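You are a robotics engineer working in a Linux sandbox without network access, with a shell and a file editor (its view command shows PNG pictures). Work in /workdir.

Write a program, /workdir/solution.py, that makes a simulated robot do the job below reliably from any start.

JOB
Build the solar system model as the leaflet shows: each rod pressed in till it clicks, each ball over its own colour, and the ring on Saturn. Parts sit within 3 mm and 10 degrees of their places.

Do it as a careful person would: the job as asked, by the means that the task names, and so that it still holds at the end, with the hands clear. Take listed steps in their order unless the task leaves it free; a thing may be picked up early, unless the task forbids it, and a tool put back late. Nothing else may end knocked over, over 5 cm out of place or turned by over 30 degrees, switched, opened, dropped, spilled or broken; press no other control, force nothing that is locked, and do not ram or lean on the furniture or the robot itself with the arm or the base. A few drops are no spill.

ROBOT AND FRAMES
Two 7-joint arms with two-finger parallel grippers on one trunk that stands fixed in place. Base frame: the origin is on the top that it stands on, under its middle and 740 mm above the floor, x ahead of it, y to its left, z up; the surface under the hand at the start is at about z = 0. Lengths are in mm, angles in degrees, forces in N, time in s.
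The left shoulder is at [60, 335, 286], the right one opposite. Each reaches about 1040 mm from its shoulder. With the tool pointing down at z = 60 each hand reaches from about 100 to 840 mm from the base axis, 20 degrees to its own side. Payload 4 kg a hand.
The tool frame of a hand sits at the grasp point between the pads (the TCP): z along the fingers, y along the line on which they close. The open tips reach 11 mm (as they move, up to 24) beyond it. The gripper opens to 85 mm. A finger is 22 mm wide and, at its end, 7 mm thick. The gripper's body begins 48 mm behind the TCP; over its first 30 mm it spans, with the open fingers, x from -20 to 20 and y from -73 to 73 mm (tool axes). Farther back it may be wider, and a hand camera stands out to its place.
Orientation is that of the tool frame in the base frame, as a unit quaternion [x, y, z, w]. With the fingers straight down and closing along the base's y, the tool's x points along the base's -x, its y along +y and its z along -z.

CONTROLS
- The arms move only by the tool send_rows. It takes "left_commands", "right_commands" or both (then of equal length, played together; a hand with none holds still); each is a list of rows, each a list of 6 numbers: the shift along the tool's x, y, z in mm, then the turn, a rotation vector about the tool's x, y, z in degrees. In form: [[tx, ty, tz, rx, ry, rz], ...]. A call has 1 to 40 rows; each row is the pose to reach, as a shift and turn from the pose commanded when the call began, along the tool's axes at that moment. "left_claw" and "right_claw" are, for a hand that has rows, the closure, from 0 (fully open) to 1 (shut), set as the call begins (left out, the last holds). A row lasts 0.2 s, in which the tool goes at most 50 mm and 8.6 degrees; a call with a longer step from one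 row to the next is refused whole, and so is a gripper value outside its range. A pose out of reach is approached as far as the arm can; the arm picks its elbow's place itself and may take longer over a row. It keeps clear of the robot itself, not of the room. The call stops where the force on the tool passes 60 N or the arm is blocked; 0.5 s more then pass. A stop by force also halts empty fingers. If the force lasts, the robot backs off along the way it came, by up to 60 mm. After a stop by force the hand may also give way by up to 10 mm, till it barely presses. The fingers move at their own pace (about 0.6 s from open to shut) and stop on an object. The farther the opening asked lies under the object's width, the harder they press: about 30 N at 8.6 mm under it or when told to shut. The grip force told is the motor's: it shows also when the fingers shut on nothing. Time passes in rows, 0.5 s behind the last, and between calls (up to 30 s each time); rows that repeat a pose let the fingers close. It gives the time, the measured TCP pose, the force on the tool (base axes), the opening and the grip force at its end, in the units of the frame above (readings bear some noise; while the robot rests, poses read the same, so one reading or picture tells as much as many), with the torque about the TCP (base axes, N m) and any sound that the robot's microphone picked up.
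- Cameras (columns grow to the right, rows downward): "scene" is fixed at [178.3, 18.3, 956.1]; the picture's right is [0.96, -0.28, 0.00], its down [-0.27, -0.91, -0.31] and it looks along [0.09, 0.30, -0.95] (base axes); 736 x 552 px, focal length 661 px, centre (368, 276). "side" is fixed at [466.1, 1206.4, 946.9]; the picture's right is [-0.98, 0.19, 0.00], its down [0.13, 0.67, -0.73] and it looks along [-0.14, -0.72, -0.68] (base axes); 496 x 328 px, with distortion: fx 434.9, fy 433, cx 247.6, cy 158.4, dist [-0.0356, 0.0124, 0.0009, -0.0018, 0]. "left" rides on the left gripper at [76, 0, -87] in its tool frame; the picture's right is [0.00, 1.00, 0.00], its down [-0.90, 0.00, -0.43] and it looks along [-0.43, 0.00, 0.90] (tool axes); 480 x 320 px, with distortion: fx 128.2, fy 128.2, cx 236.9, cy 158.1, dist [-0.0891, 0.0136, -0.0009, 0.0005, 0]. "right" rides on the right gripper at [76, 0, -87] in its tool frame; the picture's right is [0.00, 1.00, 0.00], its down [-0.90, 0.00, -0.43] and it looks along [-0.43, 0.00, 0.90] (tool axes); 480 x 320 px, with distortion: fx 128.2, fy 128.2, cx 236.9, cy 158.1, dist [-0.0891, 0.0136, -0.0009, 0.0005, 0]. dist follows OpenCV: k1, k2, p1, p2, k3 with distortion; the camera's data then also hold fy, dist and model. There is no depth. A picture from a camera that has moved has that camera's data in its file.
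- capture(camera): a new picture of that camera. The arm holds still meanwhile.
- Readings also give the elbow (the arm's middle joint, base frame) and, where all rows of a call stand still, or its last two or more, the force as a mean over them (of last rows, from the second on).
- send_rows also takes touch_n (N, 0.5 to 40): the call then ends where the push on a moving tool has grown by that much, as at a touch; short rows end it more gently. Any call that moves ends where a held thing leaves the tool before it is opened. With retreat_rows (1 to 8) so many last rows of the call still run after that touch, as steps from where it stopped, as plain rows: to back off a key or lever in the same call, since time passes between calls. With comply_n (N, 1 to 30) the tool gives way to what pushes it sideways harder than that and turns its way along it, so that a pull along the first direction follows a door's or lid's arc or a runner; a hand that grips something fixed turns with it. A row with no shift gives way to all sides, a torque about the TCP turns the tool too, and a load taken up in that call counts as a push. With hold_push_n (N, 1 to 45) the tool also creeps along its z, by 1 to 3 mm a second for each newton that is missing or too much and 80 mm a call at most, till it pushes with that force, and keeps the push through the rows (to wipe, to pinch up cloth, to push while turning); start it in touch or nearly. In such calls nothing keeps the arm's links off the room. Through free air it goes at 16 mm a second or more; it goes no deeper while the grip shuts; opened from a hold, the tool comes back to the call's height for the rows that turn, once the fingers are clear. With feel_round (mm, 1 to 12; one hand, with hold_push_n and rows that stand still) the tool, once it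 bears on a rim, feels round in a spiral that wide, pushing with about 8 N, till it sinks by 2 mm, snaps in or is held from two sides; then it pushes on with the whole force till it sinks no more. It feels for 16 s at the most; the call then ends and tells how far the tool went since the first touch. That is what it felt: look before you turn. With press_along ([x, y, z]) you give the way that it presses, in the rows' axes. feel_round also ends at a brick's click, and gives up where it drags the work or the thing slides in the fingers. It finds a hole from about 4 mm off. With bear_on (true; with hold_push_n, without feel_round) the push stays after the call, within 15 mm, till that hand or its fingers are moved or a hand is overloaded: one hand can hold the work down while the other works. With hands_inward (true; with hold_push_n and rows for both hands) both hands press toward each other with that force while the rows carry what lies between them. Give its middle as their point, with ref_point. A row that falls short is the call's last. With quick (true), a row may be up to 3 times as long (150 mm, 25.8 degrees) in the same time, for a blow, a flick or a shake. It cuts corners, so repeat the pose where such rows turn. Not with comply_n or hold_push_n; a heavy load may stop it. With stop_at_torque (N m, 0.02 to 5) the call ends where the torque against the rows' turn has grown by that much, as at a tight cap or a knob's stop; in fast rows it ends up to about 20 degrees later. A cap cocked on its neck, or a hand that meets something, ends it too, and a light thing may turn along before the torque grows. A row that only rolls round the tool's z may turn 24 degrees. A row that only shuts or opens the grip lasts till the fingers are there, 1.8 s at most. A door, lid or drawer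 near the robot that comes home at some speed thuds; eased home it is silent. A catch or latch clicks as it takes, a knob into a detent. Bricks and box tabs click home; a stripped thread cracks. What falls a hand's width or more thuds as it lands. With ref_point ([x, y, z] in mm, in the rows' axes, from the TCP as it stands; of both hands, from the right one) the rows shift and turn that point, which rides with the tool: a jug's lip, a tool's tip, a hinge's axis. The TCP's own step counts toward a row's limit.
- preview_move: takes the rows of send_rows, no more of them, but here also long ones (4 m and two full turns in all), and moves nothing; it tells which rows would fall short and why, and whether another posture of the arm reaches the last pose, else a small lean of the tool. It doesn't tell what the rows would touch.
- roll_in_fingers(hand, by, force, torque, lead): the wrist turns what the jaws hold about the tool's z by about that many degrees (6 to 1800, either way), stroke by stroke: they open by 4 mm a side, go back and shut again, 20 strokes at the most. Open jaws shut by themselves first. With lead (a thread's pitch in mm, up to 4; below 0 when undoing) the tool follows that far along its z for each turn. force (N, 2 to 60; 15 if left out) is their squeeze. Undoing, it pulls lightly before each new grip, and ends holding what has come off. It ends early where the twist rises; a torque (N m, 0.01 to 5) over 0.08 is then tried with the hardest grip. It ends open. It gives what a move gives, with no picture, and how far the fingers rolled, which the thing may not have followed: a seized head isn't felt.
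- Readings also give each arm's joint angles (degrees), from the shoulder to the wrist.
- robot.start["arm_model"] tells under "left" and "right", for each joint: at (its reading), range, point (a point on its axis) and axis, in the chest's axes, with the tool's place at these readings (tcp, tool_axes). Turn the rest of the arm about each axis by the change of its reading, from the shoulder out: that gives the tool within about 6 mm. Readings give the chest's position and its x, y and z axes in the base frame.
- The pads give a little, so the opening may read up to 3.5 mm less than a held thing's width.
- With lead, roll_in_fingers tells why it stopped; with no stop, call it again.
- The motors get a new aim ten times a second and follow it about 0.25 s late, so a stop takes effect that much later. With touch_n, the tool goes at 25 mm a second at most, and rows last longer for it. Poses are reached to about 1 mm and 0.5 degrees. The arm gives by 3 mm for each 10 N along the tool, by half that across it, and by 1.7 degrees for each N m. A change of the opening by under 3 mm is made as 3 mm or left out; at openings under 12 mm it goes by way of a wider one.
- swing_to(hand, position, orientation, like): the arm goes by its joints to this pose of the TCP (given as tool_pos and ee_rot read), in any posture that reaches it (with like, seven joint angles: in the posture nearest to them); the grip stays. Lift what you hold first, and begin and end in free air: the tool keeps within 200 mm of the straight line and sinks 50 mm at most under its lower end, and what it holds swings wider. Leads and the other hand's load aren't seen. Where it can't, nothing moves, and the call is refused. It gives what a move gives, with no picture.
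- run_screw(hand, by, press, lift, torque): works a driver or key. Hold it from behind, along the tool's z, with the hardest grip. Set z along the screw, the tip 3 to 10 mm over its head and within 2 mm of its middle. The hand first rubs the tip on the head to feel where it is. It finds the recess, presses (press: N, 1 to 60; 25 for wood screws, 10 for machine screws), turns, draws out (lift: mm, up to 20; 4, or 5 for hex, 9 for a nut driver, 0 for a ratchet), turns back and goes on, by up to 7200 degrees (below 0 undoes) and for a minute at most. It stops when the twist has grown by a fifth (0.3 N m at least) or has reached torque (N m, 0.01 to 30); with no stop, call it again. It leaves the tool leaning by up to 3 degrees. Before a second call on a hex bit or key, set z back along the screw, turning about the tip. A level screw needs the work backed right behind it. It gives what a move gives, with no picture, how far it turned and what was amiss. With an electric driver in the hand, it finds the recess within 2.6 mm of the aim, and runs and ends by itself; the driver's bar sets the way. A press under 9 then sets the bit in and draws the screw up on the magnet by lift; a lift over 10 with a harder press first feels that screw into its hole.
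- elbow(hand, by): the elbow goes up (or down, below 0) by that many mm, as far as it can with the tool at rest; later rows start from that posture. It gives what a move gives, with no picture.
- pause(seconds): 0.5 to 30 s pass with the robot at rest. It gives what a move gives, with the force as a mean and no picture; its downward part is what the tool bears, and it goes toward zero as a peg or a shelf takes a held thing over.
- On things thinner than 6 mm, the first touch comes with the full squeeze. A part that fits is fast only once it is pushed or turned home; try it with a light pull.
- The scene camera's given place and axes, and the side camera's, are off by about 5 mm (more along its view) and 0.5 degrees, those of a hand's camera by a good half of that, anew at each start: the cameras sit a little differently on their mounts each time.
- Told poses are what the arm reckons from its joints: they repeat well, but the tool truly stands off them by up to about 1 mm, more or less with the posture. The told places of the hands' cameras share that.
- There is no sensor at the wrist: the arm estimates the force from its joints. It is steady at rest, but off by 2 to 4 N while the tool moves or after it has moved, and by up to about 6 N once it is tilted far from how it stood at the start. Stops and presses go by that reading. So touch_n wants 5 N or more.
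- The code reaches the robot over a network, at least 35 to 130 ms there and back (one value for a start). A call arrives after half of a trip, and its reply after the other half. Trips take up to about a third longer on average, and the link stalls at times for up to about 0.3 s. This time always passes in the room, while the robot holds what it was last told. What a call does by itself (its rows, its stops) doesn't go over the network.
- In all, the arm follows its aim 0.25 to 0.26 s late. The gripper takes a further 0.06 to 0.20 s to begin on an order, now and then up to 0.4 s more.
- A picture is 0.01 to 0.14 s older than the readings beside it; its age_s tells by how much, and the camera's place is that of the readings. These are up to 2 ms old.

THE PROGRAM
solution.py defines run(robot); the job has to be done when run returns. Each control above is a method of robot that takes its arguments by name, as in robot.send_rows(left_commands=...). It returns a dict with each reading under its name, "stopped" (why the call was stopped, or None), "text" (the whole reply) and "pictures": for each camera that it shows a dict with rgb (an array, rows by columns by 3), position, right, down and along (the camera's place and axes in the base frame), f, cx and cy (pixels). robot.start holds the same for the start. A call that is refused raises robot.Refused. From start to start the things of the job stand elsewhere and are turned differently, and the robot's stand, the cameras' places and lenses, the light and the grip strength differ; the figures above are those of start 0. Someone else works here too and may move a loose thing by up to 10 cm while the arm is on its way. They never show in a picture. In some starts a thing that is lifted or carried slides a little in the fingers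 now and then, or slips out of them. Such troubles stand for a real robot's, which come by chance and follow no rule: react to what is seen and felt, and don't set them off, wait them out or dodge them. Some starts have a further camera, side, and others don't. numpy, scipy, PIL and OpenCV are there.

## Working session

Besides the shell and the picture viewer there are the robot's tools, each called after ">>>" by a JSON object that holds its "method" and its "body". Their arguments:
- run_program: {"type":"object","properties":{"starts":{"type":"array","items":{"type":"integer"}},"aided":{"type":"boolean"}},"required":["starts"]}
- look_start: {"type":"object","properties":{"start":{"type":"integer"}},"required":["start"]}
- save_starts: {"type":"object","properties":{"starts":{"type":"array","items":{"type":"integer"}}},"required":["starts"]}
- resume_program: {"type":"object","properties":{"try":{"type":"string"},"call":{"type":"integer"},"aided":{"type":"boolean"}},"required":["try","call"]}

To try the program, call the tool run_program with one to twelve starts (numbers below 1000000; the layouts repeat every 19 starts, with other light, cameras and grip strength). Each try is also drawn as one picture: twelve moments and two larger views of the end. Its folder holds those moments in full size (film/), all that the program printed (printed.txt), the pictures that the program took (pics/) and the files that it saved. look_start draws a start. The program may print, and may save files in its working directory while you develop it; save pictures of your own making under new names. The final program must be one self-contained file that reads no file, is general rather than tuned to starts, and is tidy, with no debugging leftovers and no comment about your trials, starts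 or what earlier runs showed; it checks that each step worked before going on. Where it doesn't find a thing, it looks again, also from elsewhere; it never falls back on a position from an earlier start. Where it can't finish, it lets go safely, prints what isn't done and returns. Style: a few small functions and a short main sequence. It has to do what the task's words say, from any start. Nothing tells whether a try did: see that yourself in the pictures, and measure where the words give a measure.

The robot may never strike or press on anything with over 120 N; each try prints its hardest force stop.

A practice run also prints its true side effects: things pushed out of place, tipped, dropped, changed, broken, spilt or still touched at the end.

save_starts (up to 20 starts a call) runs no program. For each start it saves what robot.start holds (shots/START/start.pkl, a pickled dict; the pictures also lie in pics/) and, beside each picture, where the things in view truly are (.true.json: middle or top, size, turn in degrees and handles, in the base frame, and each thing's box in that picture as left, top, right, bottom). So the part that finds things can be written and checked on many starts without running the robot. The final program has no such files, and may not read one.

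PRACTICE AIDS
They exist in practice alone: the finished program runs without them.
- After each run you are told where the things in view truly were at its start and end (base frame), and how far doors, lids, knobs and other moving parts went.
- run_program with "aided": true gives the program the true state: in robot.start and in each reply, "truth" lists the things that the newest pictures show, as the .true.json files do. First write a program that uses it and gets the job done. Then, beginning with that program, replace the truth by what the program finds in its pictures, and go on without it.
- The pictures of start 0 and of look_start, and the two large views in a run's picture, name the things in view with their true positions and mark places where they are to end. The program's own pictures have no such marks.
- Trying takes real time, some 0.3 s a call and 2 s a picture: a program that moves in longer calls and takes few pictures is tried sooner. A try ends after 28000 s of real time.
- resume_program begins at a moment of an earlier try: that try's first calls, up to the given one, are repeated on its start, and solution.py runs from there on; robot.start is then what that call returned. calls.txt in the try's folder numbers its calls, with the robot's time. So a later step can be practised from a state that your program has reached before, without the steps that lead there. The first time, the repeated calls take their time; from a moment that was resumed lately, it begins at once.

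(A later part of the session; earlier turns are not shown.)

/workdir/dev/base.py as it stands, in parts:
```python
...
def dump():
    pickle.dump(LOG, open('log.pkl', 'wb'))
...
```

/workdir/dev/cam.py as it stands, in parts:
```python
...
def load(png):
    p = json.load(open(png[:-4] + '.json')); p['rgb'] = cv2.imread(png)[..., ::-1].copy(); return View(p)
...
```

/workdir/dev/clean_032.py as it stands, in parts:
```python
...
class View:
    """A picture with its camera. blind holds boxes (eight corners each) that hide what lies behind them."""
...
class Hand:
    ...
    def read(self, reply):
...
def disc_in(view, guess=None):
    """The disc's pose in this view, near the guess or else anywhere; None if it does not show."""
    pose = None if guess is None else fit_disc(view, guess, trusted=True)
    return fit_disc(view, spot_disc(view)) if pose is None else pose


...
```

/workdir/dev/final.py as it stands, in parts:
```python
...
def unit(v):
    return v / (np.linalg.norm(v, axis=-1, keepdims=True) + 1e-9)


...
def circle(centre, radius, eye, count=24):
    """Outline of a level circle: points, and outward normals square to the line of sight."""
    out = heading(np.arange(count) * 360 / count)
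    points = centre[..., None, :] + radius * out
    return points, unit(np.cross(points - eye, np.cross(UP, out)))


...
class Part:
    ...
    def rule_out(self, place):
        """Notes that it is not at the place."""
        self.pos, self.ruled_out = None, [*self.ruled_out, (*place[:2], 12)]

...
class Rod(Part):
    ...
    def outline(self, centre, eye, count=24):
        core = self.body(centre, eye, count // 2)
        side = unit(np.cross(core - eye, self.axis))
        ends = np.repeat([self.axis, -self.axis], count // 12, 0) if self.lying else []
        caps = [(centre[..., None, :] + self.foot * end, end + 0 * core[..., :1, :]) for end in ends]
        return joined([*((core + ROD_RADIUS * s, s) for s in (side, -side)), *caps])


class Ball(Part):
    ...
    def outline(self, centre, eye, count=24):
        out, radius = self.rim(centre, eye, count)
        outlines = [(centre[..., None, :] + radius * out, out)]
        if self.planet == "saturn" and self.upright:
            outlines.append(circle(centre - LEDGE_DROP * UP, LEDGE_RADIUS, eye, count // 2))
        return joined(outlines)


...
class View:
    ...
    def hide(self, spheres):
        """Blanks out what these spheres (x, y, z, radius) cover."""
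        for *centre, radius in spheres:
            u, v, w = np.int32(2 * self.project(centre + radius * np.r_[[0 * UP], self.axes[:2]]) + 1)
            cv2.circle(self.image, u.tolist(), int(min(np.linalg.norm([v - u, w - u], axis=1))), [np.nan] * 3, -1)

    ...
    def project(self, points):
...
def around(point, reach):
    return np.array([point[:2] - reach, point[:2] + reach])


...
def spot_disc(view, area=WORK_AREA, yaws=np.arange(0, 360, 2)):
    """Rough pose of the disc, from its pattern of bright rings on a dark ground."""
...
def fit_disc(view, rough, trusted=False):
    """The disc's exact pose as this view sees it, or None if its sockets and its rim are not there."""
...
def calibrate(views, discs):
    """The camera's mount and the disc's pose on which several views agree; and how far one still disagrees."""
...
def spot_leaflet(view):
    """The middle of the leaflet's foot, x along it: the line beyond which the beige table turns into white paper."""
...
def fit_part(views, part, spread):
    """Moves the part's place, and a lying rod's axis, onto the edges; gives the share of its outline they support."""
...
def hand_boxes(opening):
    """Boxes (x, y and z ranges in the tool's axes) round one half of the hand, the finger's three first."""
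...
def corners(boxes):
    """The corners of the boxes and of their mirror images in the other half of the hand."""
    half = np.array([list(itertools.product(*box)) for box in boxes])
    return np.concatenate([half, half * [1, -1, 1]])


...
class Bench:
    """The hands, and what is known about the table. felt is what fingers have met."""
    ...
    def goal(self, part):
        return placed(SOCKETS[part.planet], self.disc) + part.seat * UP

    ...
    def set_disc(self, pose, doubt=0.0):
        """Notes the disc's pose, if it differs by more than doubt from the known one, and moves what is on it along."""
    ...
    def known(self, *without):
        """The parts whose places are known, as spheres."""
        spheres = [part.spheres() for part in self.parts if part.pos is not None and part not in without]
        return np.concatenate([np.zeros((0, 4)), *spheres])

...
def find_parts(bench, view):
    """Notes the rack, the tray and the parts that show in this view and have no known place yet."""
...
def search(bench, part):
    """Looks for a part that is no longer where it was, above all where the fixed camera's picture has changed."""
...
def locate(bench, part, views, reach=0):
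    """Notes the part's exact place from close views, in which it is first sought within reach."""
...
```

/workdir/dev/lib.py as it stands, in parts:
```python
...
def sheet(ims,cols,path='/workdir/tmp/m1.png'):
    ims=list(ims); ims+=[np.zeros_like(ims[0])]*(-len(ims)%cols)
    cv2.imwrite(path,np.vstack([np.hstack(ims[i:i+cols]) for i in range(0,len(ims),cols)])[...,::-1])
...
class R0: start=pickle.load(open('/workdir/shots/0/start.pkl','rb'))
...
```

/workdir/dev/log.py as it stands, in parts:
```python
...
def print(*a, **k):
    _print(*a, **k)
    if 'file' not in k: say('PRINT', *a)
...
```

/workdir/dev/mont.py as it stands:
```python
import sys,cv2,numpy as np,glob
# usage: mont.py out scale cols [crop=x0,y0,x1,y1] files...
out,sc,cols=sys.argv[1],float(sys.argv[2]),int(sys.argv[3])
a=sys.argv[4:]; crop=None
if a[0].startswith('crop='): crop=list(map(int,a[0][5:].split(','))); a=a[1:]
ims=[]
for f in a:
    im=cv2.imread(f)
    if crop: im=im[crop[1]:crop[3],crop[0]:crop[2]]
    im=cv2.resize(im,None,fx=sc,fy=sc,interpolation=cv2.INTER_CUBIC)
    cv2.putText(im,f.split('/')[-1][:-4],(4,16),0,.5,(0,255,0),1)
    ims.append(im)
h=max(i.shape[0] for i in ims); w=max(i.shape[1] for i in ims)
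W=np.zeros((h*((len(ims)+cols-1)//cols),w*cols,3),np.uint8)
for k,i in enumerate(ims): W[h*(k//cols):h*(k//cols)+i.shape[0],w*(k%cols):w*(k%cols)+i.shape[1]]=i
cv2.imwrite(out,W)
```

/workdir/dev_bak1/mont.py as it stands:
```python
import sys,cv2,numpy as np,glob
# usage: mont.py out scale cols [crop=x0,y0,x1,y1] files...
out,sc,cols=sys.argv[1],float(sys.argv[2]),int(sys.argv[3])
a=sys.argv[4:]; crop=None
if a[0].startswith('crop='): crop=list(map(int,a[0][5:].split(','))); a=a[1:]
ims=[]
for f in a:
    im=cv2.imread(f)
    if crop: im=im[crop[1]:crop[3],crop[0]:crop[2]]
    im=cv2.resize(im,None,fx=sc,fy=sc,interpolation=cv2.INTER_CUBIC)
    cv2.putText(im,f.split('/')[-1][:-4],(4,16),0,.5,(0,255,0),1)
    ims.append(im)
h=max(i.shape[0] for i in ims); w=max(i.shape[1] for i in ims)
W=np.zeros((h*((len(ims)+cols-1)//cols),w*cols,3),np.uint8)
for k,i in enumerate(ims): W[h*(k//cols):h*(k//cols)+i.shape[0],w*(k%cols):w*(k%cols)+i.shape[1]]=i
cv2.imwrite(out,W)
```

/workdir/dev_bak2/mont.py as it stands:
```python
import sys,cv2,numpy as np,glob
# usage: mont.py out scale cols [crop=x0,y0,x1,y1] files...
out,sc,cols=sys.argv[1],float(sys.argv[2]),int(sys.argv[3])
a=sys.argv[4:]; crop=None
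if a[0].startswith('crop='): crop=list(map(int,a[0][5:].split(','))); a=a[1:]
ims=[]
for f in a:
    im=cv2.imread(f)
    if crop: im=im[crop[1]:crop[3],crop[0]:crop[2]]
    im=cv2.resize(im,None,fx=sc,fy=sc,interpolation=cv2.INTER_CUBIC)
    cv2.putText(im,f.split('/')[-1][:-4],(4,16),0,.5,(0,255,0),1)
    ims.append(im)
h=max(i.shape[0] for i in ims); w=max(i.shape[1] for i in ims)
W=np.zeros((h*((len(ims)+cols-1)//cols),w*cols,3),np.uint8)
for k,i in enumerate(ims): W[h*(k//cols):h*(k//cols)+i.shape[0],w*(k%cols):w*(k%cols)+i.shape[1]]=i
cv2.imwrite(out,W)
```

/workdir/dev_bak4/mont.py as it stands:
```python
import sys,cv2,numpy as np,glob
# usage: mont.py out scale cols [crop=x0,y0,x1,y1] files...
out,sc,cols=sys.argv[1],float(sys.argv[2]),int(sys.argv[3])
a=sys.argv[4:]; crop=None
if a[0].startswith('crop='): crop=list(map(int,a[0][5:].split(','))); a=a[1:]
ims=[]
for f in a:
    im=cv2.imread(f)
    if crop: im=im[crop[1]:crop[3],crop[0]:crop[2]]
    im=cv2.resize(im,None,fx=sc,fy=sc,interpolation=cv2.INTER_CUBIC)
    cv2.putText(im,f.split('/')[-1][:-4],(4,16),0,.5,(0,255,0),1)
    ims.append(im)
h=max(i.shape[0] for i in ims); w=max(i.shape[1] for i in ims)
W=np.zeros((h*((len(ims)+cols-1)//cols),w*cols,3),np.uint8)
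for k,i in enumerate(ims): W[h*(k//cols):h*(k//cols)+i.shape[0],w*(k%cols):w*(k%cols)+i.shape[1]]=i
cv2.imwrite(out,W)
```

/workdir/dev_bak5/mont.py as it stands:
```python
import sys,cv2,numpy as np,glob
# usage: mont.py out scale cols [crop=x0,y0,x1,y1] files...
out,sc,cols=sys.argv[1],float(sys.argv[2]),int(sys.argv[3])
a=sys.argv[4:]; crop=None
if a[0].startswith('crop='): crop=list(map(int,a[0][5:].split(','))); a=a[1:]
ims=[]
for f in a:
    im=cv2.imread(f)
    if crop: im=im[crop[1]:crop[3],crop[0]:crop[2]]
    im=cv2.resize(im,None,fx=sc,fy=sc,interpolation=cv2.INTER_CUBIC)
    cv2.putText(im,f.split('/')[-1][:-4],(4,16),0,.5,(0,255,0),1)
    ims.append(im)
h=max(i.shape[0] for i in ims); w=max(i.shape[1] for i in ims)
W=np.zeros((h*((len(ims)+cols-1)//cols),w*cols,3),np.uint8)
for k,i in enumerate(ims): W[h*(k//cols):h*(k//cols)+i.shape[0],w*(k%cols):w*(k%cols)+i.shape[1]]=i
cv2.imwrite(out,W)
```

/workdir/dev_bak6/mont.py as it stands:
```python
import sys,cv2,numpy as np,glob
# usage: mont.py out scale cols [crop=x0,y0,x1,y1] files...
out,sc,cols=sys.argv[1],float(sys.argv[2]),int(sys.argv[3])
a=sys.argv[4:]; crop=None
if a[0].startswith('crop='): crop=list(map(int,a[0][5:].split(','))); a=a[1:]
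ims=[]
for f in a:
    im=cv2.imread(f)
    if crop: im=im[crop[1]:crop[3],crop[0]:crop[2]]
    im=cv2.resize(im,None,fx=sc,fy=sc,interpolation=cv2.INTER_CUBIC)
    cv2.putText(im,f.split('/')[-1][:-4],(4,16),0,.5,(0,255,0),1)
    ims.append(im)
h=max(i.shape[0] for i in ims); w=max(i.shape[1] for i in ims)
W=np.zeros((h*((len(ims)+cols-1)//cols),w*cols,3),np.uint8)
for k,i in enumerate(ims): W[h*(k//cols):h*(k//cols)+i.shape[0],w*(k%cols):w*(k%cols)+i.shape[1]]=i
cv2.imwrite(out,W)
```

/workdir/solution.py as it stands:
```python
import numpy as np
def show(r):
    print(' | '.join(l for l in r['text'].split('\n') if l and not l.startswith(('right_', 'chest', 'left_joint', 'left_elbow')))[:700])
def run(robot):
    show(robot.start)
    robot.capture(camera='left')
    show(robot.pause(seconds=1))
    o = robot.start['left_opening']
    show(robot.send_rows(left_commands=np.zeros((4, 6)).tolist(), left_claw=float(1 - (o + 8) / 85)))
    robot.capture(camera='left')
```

```bash
cd /workdir && cp dev/clean_032.py solution.py; for s in 205 206 207 208 209 210 211 212 213 214 215 216; do echo -n "$s: "; stat -c '%y' runs/032_start$s/solution.py runs/032_start$s/pics/000_scene.png runs/032_start$s/calls.txt | cut -c12-19 | tr '\n' ' '; echo; done; ls -l --time-style=full-iso runs/032_start216/pics | tail -4
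cat >> dev/lib.py <<'E'
def pic(run, name):
    p = json.load(open(f'/workdir/runs/{run}/pics/{name}.json')); p['rgb'] = cv2.imread(f'/workdir/runs/{run}/pics/{name}.png')[..., ::-1]
    return p
def names(run): return sorted((f.split('/')[-1][:-4] for f in glob.glob(f'/workdir/runs/{run}/pics/*.png')), key=lambda n: int(n.split('_')[0]))
E
cat > tmp/t.py <<'E'
exec(open('/workdir/dev/lib.py').read())
n = names('032_start216')[-1]; t = time.time(); v = View(pic('032_start216', n)); print(n, disc_in(v), time.time() - t)
E
python3 tmp/t.py
```

```text
205: 01:13:51 00:00:00 00:00:00 
206: 01:13:40 00:00:00 00:00:00 
207: 01:13:50 00:00:00 00:00:00 
208: 01:14:01 00:00:00 00:00:00 
209: 01:14:00 00:00:00 00:00:00 
210: 01:13:40 00:00:00 00:00:00 
211: 01:14:01 00:00:00 00:00:00 
212: 01:13:39 00:00:00 00:00:00 
213: 01:14:02 00:00:00 00:00:00 
214: 01:13:50 00:00:00 00:00:00 
215: 01:13:49 00:00:00 00:00:00 
216: 01:13:39 00:00:00 00:00:00 
-rw-r--r-- 1 agent agent    194 1970-01-01 00:00:00.000000000 +0000 037_scene.json
-rw-r--r-- 1 agent agent 590926 1970-01-01 00:00:00.000000000 +0000 037_scene.png
-rw-r--r-- 1 agent agent    194 1970-01-01 00:00:00.000000000 +0000 038_scene.json
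-rw-r--r-- 1 agent agent 590717 1970-01-01 00:00:00.000000000 +0000 038_scene.png
038_scene [331.4 360.6  17.7 230.7  -0.2   0.2] 1.3238019943237305
```

```bash
cd /workdir && cat > tmp/t.py <<'E'
exec(open('/workdir/dev/lib.py').read())
for run in ('032_start208', '032_start211'):
    calls = [l.split() for l in open(f'runs/{run}/calls.txt')]
    caps = [c for c in calls if c[3] == 'capture']; ns = names(run)[4:]
    print(run, len(caps), len(ns))
    print(' '.join(f'{n[:-6]}@{c[0]}/{float(c[1]):.0f}s' for n, c in zip(ns, caps) if n.endswith('scene')))
E
python3 tmp/t.py
```

```text
032_start208 319 319
005@3/16s 006@4/18s 037@27/104s 038@28/106s 220@191/343s 221@192/344s 255@223/408s 256@224/408s 290@255/486s 291@256/486s 324@287/554s 325@288/555s 358@319/632s 359@320/632s 392@351/709s 393@352/709s 425@383/787s 426@384/787s 817@764/1409s 818@765/1409s 829@776/1424s 830@777/1424s 841@788/1439s 842@789/1439s 853@800/1454s 854@801/1454s 865@812/1470s 866@813/1470s 877@824/1486s 878@825/1486s 889@836/1501s 890@837/1501s 956@902/1609s 957@903/1610s 958@904/1610s 959@905/1610s 988@934/1679s 989@935/1679s 1085@1029/1864s 1086@1030/1864s 1119@1063/1945s 1120@1064/1945s 1147@1091/2002s 1148@1092/2002s 1181@1125/2071s 1182@1126/2071s 1215@1159/2140s 1216@1160/2140s 1242@1186/2182s 1243@1187/2183s 1269@1213/2225s 1270@1214/2225s 1300@1244/2273s 1301@1245/2273s 1334@1278/2322s 1335@1279/2322s 1346@1290/2337s 1347@1291/2337s 1374@1318/2386s 1375@1319/2386s 1400@1344/2426s 1401@1345/2426s
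032_start211 307 307
005@3/16s 006@4/18s 039@28/106s 040@29/109s 123@101/221s 124@102/221s 159@133/308s 160@134/308s 192@163/388s 193@164/389s 228@196/468s 229@197/468s 258@224/549s 259@225/549s 300@263/644s 301@264/646s 332@294/704s 333@295/705s 455@413/897s 456@414/897s 487@444/961s 488@445/961s 520@476/1021s 521@477/1021s 551@506/1079s 552@507/1079s 581@536/1135s 582@537/1136s 611@566/1193s 612@567/1193s 1003@950/1830s 1004@951/1830s 1005@952/1830s 1006@953/1830s 1038@985/1900s 1039@986/1901s 1072@1019/1984s 1073@1020/1984s 1098@1045/2038s 1099@1046/2038s 1133@1080/2110s 1134@1081/2110s 1168@1115/2182s 1169@1116/2182s 1204@1151/2254s 1205@1152/2254s 1266@1212/2384s 1267@1213/2384s 1329@1274/2529s 1330@1275/2529s 1397@1341/2663s 1398@1342/2663s
```

```bash
cd /workdir && P=runs/032_start208/pics; python3 - <<'E'
exec(open('/workdir/dev/lib.py').read())
ns = names('032_start208'); i = ns.index('221_scene'); print(ns[i-6:i+18]); i = ns.index('818_scene'); print(ns[i-8:i+8])
E
sed -n '180,192p;750,765p' runs/032_start208/calls.txt | awk '{printf "%s:%s:%s ", $1,$2,substr($4,1,2)}'; python3 dev/mont.py tmp/m2.png 1.0 2 $P/221_scene.png $P/818_scene.png $P/989_scene.png $P/1086_scene.png
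```

```text
['163_left', '176_left', '200_left', '204_left', '207_left', '220_scene', '221_scene', '223_left', '226_left', '231_left', '235_left', '239_left', '244_left', '255_scene', '256_scene', '258_left', '262_left', '266_left', '270_left', '274_left', '279_left', '290_scene', '291_scene', '293_left']
['774_right', '776_right', '789_right', '794_right', '799_right', '801_right', '803_right', '817_scene', '818_scene', '820_right', '822_right', '825_left', '827_left', '829_scene', '830_scene', '832_right']
180:327.1:se 181:328.2:sw 182:329.1:se 183:331.9:se 184:333.1:se 185:334.9:se 186:336.2:se 187:337.2:se 188:339.2:se 189:340.8:sw 190:343.2:sw 191:343.3:ca 192:343.5:ca 750:1384.6:sw 751:1384.7:ca 752:1386.3:sw 753:1387.4:se 754:1390.2:se 755:1391.4:se 756:1393.1:se 757:1394.5:se 758:1395.5:se 759:1397.0:se 760:1398.5:sw 761:1400.0:se 762:1401.6:se 763:1408.8:sw 764:1408.8:ca 765:1409.0:ca 
```

View /workdir/tmp/m2.png

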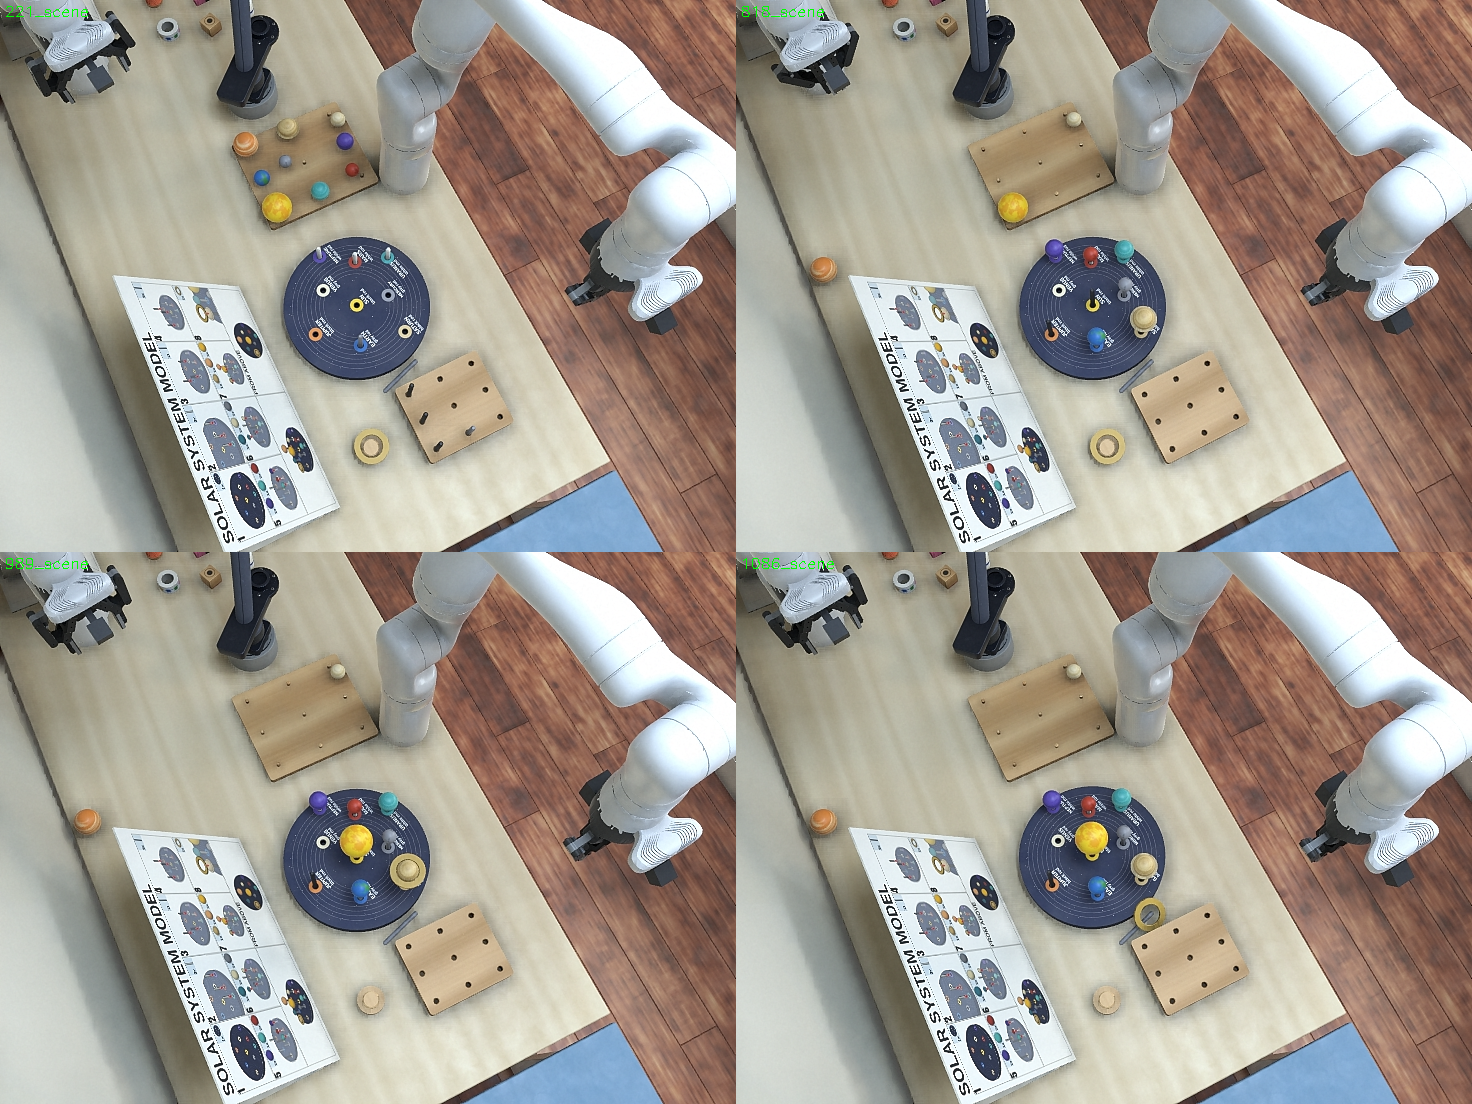

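```bash
cd /workdir && P=runs/032_start211/pics; python3 dev/mont.py tmp/m2.png 0.8 3 $P/259_scene.png $P/301_scene.png $P/333_scene.png $P/456_scene.png $P/612_scene.png $P/1004_scene.png; grep -h -B3 -A4 "slipped" runs/025_start17/trace.txt runs/031_start10[236]/trace.txt | cut -c1-170
```

```text
[207 377]    fit 3v score 0.60 sup 0.99 [488.  579.2  46. ]  moved [ 0.6 -0.6  0. ] true None
[214 388]    took left [488.  579.2 100.6   0.    0. ] open 8.0 hold [-0.1  0.  25.1] -0.2
[216 392]    ! stopped (left hand): the held thing left the tool; the commanded pose is now the measured one
[216 392] PRINT grey rod of mercury: it slipped out of the fingers
[219 397] == grey rod of mercury
[220 397]    disc [-0.2  1.1 -2.9  0.4]
[221 397]    search 0.81 [291. 393.  28.] [0.82, 0.57, 0.0] None
[235 439]    fit 5v score 0.71 sup 0.83 [291.7 394.8  30.6] [0.81, 0.59, -0.0] moved [-0.3  0.8 -1.4] true None
--
[380 740]    turn left [345.7 417.3  82.8   0.  -38. ] 52.0
[386 750]    took left [345.7 417.3 112.8   0.  -38. ] open 8.0 hold [ 4.6  0.  39.4] 141.9
[388 759]    ! heard: thud | stopped (left hand): the held thing left the tool; the commanded pose is now the measured one
[388 759] PRINT grey rod of mercury: it slipped out of the fingers
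[389 765] == grey rod of mercury
[390 765]    disc [ 0.1  1.7 -2.9  0.3]
[391 765]    search 0.82 [567. 591.   4.] [-0.5, 0.87, 0.0] None
[409 809]    fit 5v score 0.73 sup 0.94 [569.6 591.2   3.2] [-0.48, 0.87, -0.01] moved [-0.4  1.2 -0.8] true None
--
[477 794]    took right [ 10.  182.5  69.  187.5  35. ] open 27.2 hold [-3.1 -0.  15.6] 35.0
[477 794]    via right [ 10.  182.5  69.  187.5  35. ] [133.  131.8 130.  187.5  35. ] [316.6 295.1 186.2  97.5  35. ]
[478 796]    ! stopped (right hand): the held thing left the tool; the commanded pose is now the measured one
[478 796] PRINT venus ball: it slipped out of the fingers
[481 807] == venus ball
[482 807]    disc [-0.  -0.3  1.1 -0.6]
[483 807]    search 0.47 [342.  129.   12.6] [0.0, 0.0, 1.0] None
[496 835]    via right [314.  107.5  91.2 217.5 -36. ] [301.2 200.3 190.  217.5 -36. ] [393.1 142.7 191.4  15.  -24. ]
--
[97 218]    fit 3v score 0.71 sup 0.98 [445.7 622.1  35. ]  moved [0.7 0.4 0. ] true None
[104 228]    took left [446.3 624.7  91.9  75.  -14. ] open 8.0 hold [ 3.8  0.  26.9] -14.0
[106 232]    ! stopped (left hand): the held thing left the tool; the commanded pose is now the measured one
[106 232] PRINT white rod of mars: it slipped out of the fingers
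[109 238] == white rod of mars
[110 238]    disc [-0.   0.4 -1.9  0.3]
[111 238]    search 0.86 [306. 354.  28.] [0.77, 0.64, 0.0] None
[128 267]    fit 6v score 0.89 sup 0.77 [306.4 354.8  28.5] [0.77, 0.64, -0.0] moved [ 1.4 -0.7  0.5] true None
--
[444 766]    fit 3v score 0.80 sup 1.00 [166.1  88.9  26.2]  moved [-0.5  2.   0.5] true None
[452 790]    took right [169.1  90.1  69.3 202.5  25. ] open 29.6 hold [-2.3 -0.  13. ] 24.7
[453 791]    ! stopped in row 4 (right hand): the held thing left the tool; the commanded pose is now the measured one
[453 791] PRINT earth ball: it slipped out of the fingers
[456 802] == earth ball
[457 802]    disc [ 0.2  0.9 -3.  -0.1]
[458 802]    search 0.77 [195.  108.   25.7] [0.0, 0.0, 1.0] None
[480 843]    fit 6v score 0.73 sup 0.97 [194.1 103.   26.8]  moved [1.1 1.  1. ] true None
```

View /workdir/tmp/m2.png

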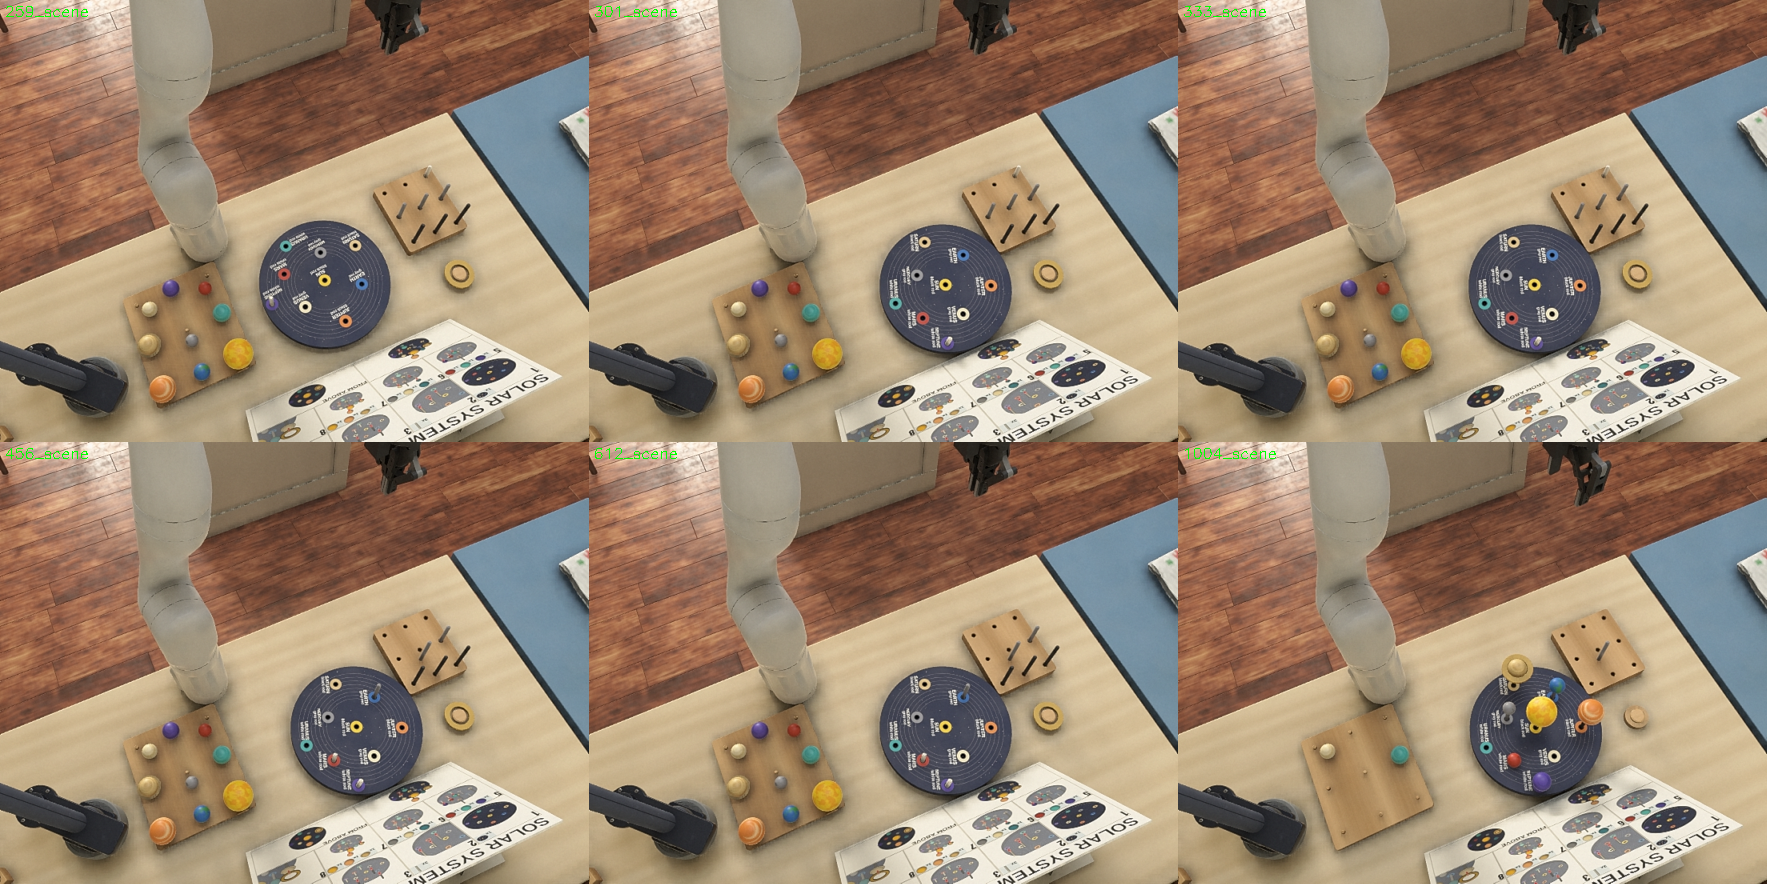

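```bash
cd /workdir && cat >> dev/lib.py <<'E'
def hview(b, run, n, opening=8):
    p = pic(run, n); side = n.split('_')[1]
    if side == 'scene': return View(p, b.scene_mount)
    cam = np.array([p['right'], p['down'], p['along']]); T = np.array([[0, 1, 0], [-.9, 0, -.43], [-.43, 0, .9]]); T = T / np.linalg.norm(T, axis=1)[:, None]
    R = cam.T @ T; pos = np.array(p['position']) - R @ CAMERA
    v = View(p, b.hands[side].mount, pos + corners(hand_boxes(opening)[:5]) @ R.T); v.tool = pos, R
    return v
def rebuilt(run):
    f = f'/workdir/tmp/{run}.pkl'; ns = names(run)[4:]; b = Bench(R0); sc = [n for n in ns if 'scene' in n]
    if not os.path.exists(f):
        b.set_disc(disc_in(hview(b, run, sc[0])))
        for side in b.hands:
            vs = [hview(b, run, n, 85) for n in ns[2:12] if side in n]; ds = [fit_disc(v, spot_disc(v, around(b.disc, 130))) for v in vs]
            b.hands[side].mount, d, _ = calibrate(*zip(*[(v, d) for v, d in zip(vs, ds) if d is not None])); b.set_disc(d)
        view = hview(b, run, sc[2]); seen = disc_in(view); on_top = view.eye + (seen[:3] - view.eye) * (DISC_TOP - view.eye[2]) / (seen[2] - view.eye[2])
        b.scene_mount[:3] += view.axes @ (b.disc[:3] - on_top); view = hview(b, run, sc[3]); b.leaflet = spot_leaflet(view); find_parts(b, view)
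        pickle.dump((b.disc, b.rack, b.tray, b.stand, b.leaflet, b.scene_mount, [h.mount for h in b.hands.values()], [p.pos for p in b.parts]), open(f, 'wb'))
    b.disc, b.rack, b.tray, b.stand, b.leaflet, b.scene_mount, ms, ps = pickle.load(open(f, 'rb'))
    for h, m in zip(b.hands.values(), ms): h.mount = m
    for p, x in zip(b.parts, ps): p.pos = x
    b.first_view = hview(b, run, sc[3]); b.first_view.hide(b.known())
    return b
def installed(b, parts):
    for p in parts:
        if isinstance(p, Rod): p.nest = np.r_[p.pos[:2], RACK_TOP]
        p.pos, p.done, p.strayed = b.goal(p), True, True
def after(run, n, k): ns = names(run); return ns[ns.index(n) + 1:][:k]
E
cat > tmp/t.py <<'E'
exec(open('/workdir/dev/lib.py').read())
run = '032_start211'; b = rebuilt(run); print(b.disc, b.rack, b.leaflet)
def trial(part, scene):
    ns = after(run, scene, 12); ns = ns[:next((i for i, n in enumerate(ns) if 'scene' in n), 12)]
    b.overviews = lambda: (hview(b, run, n) for n in [scene, *ns])
    d = disc_in(hview(b, run, scene), b.disc); b.set_disc(d, 2.5)
    part.pos = None; used = []
    global spot
    old = spot
    def spy(bb, v, p, *a, **k):
        s = old(bb, v, p, *a, **k); used.append(s); print(f'   spot {len(v)}v {s:.2f}', p.pos, p.axis.round(2)); return s
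    spot = spy
    search(b, part); vs = [hview(b, run, n) for n in ns[len(used) - 1:]][:6]
    spot(b, vs, part, around(part.pos, 50), 2.5); spot(b, vs, part, around(part.pos, 16), 1.5); print(scene, f'sup {fit_part(vs, part, [3, 3, 1.5]):.2f}', part.pos)
    spot = old; part.rule_out(part.pos)
installed(b, b.rods[:1]); b.rods[1].nest = np.r_[b.rods[1].pos[:2], 24]
for s in ('124_scene', '160_scene', '259_scene'): trial(b.rods[1], s)
b.set_disc(disc_in(hview(b, run, '456_scene'))); installed(b, b.rods[2:4]); b.rods[4].nest = np.r_[b.rods[4].pos[:2], 24]
for s in ('456_scene', '488_scene'): trial(b.rods[4], s)
E
time python3 tmp/t.py; grep -h "hops" runs/031_*/trace.txt | grep -c "n$"; grep -h "fit [4-6]v" runs/02[5-9]_*/trace.txt runs/031_*/trace.txt | awk '{print $6"x"$8}' | tr '\n' ' '
```

```text
[317.7 328.2  24.  229.2] [455.  545.    6.  313.5] [413.  200.8   0.   43. ]
   spot 1v 0.20 [234. 255.  28.] [-0.1  1.   0. ]
   spot 1v 0.47 [ 18. -36.  29.] [0. 0. 1.]
   spot 6v 0.07 [221.8 368.4  38. ] [0. 0. 1.]
   spot 6v 0.19 [234.3 383.9  53. ] [0. 0. 1.]
124_scene sup 0.36 [234.5 383.4  52.7]
   spot 1v 0.19 [234. 261.  28.] [0.2 1.  0. ]
   spot 1v 0.47 [ 15. -39.  29.] [0. 0. 1.]
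   spot 6v 0.13 [-35.    8.5  29. ] [0. 0. 1.]
   spot 6v 0.17 [-28.5  24.   29. ] [0. 0. 1.]
160_scene sup 0.28 [-30.   25.4  29.1]
   spot 1v 0.20 [234. 255.  28.] [-0.1  1.   0. ]
   spot 1v 0.42 [219. 261.  53.] [0. 0. 1.]
   spot 6v 0.44 [236.5 256.   53. ] [0. 0. 1.]
   spot 6v 0.48 [237. 255.  53.] [0. 0. 1.]
259_scene sup 0.63 [237.5 253.7  53. ]
   spot 1v 0.77 [336. 246.  64.] [0. 0. 1.]
   spot 6v 0.28 [386. 216.  64.] [0. 0. 1.]
   spot 6v 0.28 [385. 215.  64.] [0. 0. 1.]
456_scene sup 0.38 [386.8 216.2  63.8]
   spot 1v 0.77 [336. 246.  64.] [0. 0. 1.]
   spot 6v 0.28 [358.5 271.   64. ] [0. 0. 1.]
   spot 6v 0.29 [359.  271.5  64. ] [0. 0. 1.]
488_scene sup 0.31 [358.2 273.   64. ]
55
0.66x0.98 0.86x1.00 0.87x0.98 0.87x0.97 0.82x0.94 0.82x0.97 0.82x0.94 0.81x0.97 0.71x0.83 0.65x0.82 0.54x0.95 0.53x0.60 0.73x0.94 0.46x0.86 0.54x0.67 0.73x0.94 0.61x0.92 0.74x0.96 0.71x0.95 0.86x0.98 0.85x0.96 0.83x0.91 0.70x0.87 0.78x0.93 0.76x0.95 0.48x0.59 0.59x0.79 0.82x0.93 0.84x0.94 0.85x0.94 0.84x0.88 0.84x0.87 0.83x0.92 0.86x0.87 0.50x0.40 0.47x0.43 0.47x0.39 0.86x0.96 0.54x0.83 0.50x0.82 0.59x0.88 0.89x0.77 0.65x0.96 0.63x0.81 0.58x0.79 0.80x0.95 0.73x0.97 0.70x0.96 0.77x0.85 
real	1m53.395s
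user	2m11.326s
sys	0m7.627s
```

```bash
cd /workdir && python3 - <<'E'
exec(open('/workdir/dev/lib.py').read())
run = '032_start211'; print(after(run, '612_scene', 50))
E
sed -n '580,612p' runs/032_start211/calls.txt | awk '{printf "%s:%s:%s ", $1,int($2),substr($4,1,2)}'; P=runs/032_start211/pics; python3 dev/mont.py tmp/m1.png 1.0 3 $P/624_left.png $P/632_left.png $P/650_left.png $P/669_left.png $P/705_left.png $P/1000_left.png
```

```text
['614_left', '617_left', '620_left', '624_left', '629_left', '632_left', '650_left', '654_left', '657_left', '669_left', '684_left', '688_left', '693_left', '705_left', '719_left', '723_left', '727_left', '737_left', '753_left', '757_left', '761_left', '773_left', '789_right', '791_right', '795_right', '807_right', '812_right', '817_right', '820_right', '824_right', '832_right', '838_right', '843_right', '846_right', '849_right', '862_right', '867_right', '872_right', '876_right', '880_right', '893_right', '898_right', '901_right', '903_right', '916_right', '921_right', '926_right', '928_right', '930_right', '943_right']
580:1218:se 581:1219:sw 582:1221:sw 583:1222:se 584:1222:ca 585:1223:se 586:1227:sw 587:1227:ca 588:1235:sw 589:1237:se 590:1241:sw 591:1242:se 592:1245:se 593:1246:se 594:1248:se 595:1249:se 596:1250:se 597:1252:se 598:1253:se 599:1255:se 600:1261:sw 601:1262:se 602:1266:sw 603:1267:se 604:1267:ca 605:1268:se 606:1270:sw 607:1271:se 608:1271:ca 609:1273:sw 610:1274:se 611:1274:ca 612:1275:se 
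```

View /workdir/tmp/m1.png

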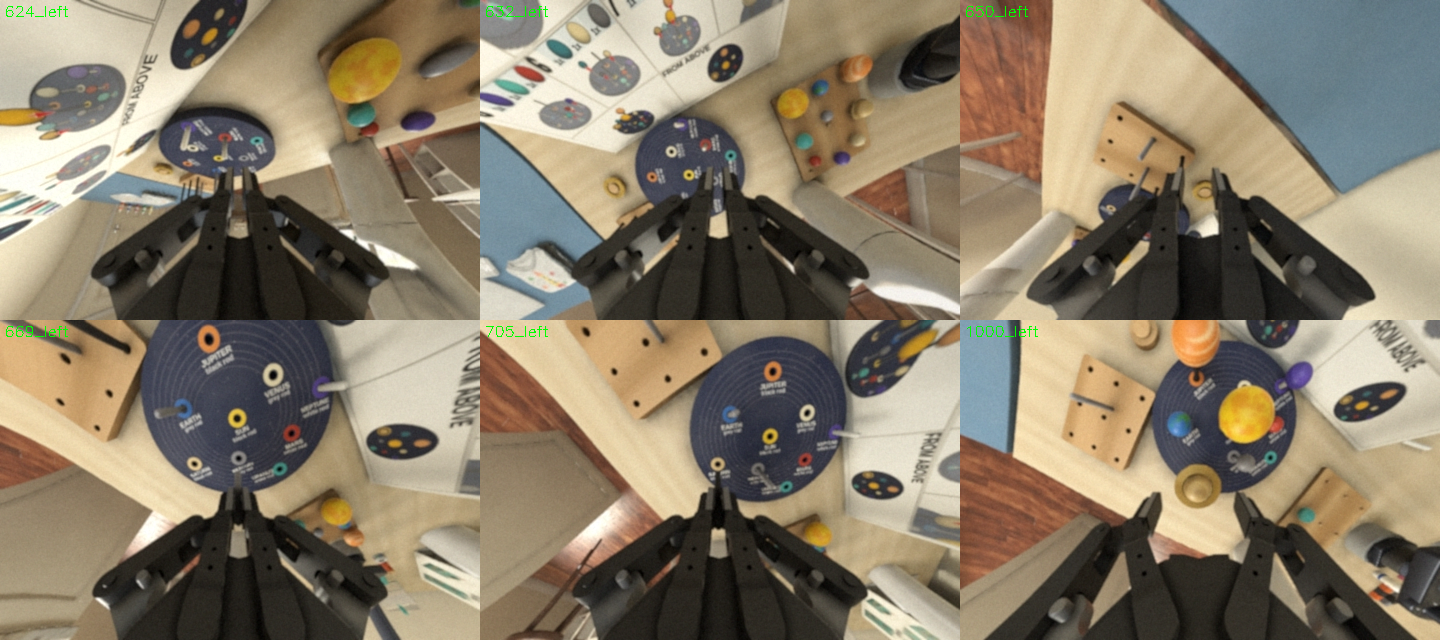

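```bash
cd /workdir && cat > dev/t_false.py <<'E'
exec(open('/workdir/dev/lib.py').read())
_spot, _fit = spot, fit_part
S = {}
def spot(*a, **k): S['score'] = _spot(*a, **k); return S['score']
def fit_part(v, p, s): S['sup'] = _fit(v, p, s); S['at'] = (p.pos.copy(), p.axis.round(2).tolist()); return S['sup']
def aim(vs):
    # the point that the examine views were aimed at: common point of the tools' z axes
    A = sum(np.eye(3) - np.outer(v.tool[1][:, 2], v.tool[1][:, 2]) for v in vs); r = sum((np.eye(3) - np.outer(v.tool[1][:, 2], v.tool[1][:, 2])) @ v.tool[0] for v in vs)
    return np.linalg.solve(A, r)
def trial(b, run, part, scene, skip):
    ns = after(run, scene, 14); ns = ns[:next((i for i, n in enumerate(ns) if 'scene' in n), 14)][skip:skip + 6]
    b.set_disc(disc_in(hview(b, run, scene), b.disc), 2.5)
    vs = [hview(b, run, n, 12) for n in ns]; part.pos = at = aim(vs); part.axis, part.strayed, part.lost, others = UP, True, True, b.known(part); S.clear()
    for view in vs: view.hide(others[np.linalg.norm(others[:, :3] - view.eye, axis=1) < np.linalg.norm(part.pos - view.eye)])
    try: locate(b, part, vs, 50); r = 'PASS'
    except Setback: r = 'reject'
    print(run[-3:], scene, len(vs), 'aim', at, r, f"{S['score']:.2f} x {S.get('sup', 0):.2f}", *S.get('at', ())); part.ruled_out = []; part.pos = None
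run = '032_start211'; b = rebuilt(run)
installed(b, b.rods[:1]); b.rods[1].nest = np.r_[b.rods[1].pos[:2], 24]
for s, k in (('124_scene', 1), ('160_scene', 1), ('193_scene', 1), ('229_scene', 1), ('259_scene', 1), ('301_scene', 0), ('333_scene', 0)): trial(b, run, b.rods[1], s, k)
installed(b, b.rods[2:4]); b.rods[4].nest = np.r_[b.rods[4].pos[:2], 24]
for s in ('456_scene', '488_scene', '521_scene', '552_scene', '582_scene', '612_scene'): trial(b, run, b.rods[4], s, 0)
run = '032_start208'; b = rebuilt(run); installed(b, b.rods[:4])
for s in ('221_scene', '256_scene', '291_scene'): trial(b, run, b.rods[4], s, 0)
print(b.disc, b.rack, b.leaflet)
E
time python3 dev/t_false.py
```

```text
211 124_scene 6 aim [215.8 303.2  52. ] PASS 0.44 x 0.51 [215.9 314.   27. ] [0.72, 0.69, 0.03]
211 160_scene 6 aim [219.  249.8  50.6] PASS 0.48 x 0.57 [227.  261.2  26.2] [0.64, 0.77, -0.05]
211 193_scene 6 aim [279.1 321.1  52.2] PASS 0.46 x 0.50 [300.  361.1  26.1] [-0.1, 0.99, 0.01]
211 229_scene 6 aim [218.9 261.6  50.7] PASS 0.47 x 0.63 [226.1 261.4  28.5] [0.63, 0.76, -0.17]
211 259_scene 6 aim [218.9 261.4  51.6] PASS 0.46 x 0.58 [228.  260.7  29.4] [0.54, 0.83, -0.14]
211 301_scene 6 aim [288.  297.4  52.4] PASS 0.49 x 0.55 [296.2 290.4  27.7] [-0.53, 0.85, 0.0]
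211 333_scene 6 aim [341.8 252.1  52.2] PASS 0.51 x 0.64 [294.9 289.1  27.6] [-0.32, 0.95, 0.03]
211 456_scene 6 aim [336.  246.   62.7] PASS 0.47 x 0.43 [311.1 279.1  28.7] [-0.81, 0.58, 0.04]
211 488_scene 6 aim [336.  246.   62.9] PASS 0.48 x 0.46 [309.5 277.2  26.2] [-0.83, 0.56, -0.0]
211 521_scene 6 aim [336.1 246.   63.1] PASS 0.48 x 0.43 [313.1 275.5  26.7] [-0.84, 0.55, -0.0]
211 552_scene 6 aim [336.  245.9  63.1] PASS 0.48 x 0.42 [310.7 278.   27.4] [-0.82, 0.57, 0.02]
211 582_scene 6 aim [335.9 246.1  62.9] PASS 0.48 x 0.43 [313.3 275.5  27.7] [-0.83, 0.56, -0.02]
211 612_scene 6 aim [335.8 245.9  62.6] PASS 0.48 x 0.43 [311.5 278.3  27.9] [-0.82, 0.57, 0.02]
208 221_scene 6 aim [410.8 449.5  39.6] PASS 0.46 x 0.50 [423.1 436.    3.1] [-0.7, 0.71, 0.04]
208 256_scene 6 aim [411.1 450.   39.3] PASS 0.51 x 0.72 [430.1 445.2   5.6] [-0.89, 0.44, -0.08]
208 291_scene 6 aim [410.8 450.1  39.7] PASS 0.51 x 0.71 [432.  444.2   6.4] [-0.88, 0.47, 0.06]
[340.  333.   24.  239.2] [452.5 542.5   6.  315. ] [516.2 267.3   0.   45. ]
real	1m4.311s
user	1m5.024s
sys	0m3.609s
```

```bash
cd /workdir && cat > tmp/t.py <<'E'
exec(open('/workdir/dev/lib.py').read())
def cr(b, run, n, part, half=45, scale=3):
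    v = hview(b, run, n); c = np.int32(v.project(part.pos)); im = np.array(pic(run, n)['rgb'])
    im = cv2.copyMakeBorder(im, 300, 300, 300, 300, cv2.BORDER_CONSTANT); x, y = np.clip(c, -200, 700) + 300
    im = cv2.resize(im[y-half:y+half, x-half:x+half], None, fx=scale, fy=scale, interpolation=cv2.INTER_CUBIC)
    for u in (v.project(part.outline(part.pos, v.eye, 24)[0]) - c + half + .5) * scale: cv2.circle(im, tuple(np.int32(u).tolist()), 1, (255, 0, 0), -1)
    cv2.putText(im, n, (3, 14), 0, .5, (255, 0, 255), 1); return im
ims = []
for run, s, k, pos, ax, i in (('032_start208', '221_scene', 0, (431, 444, 4), (-.88, .47, 0), 4), ('032_start208', '256_scene', 0, (431, 444, 4), (-.88, .47, 0), 4), ('032_start211', '160_scene', 1, (227, 261.2, 26.2), (.64, .77, -.05), 1), ('032_start211', '456_scene', 0, (311.1, 279.1, 28.7), (-.81, .58, .04), 4)):
    b = rebuilt(run); p = b.rods[i]; p.pos, p.axis = np.array(pos, float), unit(np.array(ax))
    ims += [cr(b, run, n, p) for n in after(run, s, 14)[k:k + 6]]
sheet(ims, 6)
E
python3 tmp/t.py
```

```text
(no output)
```

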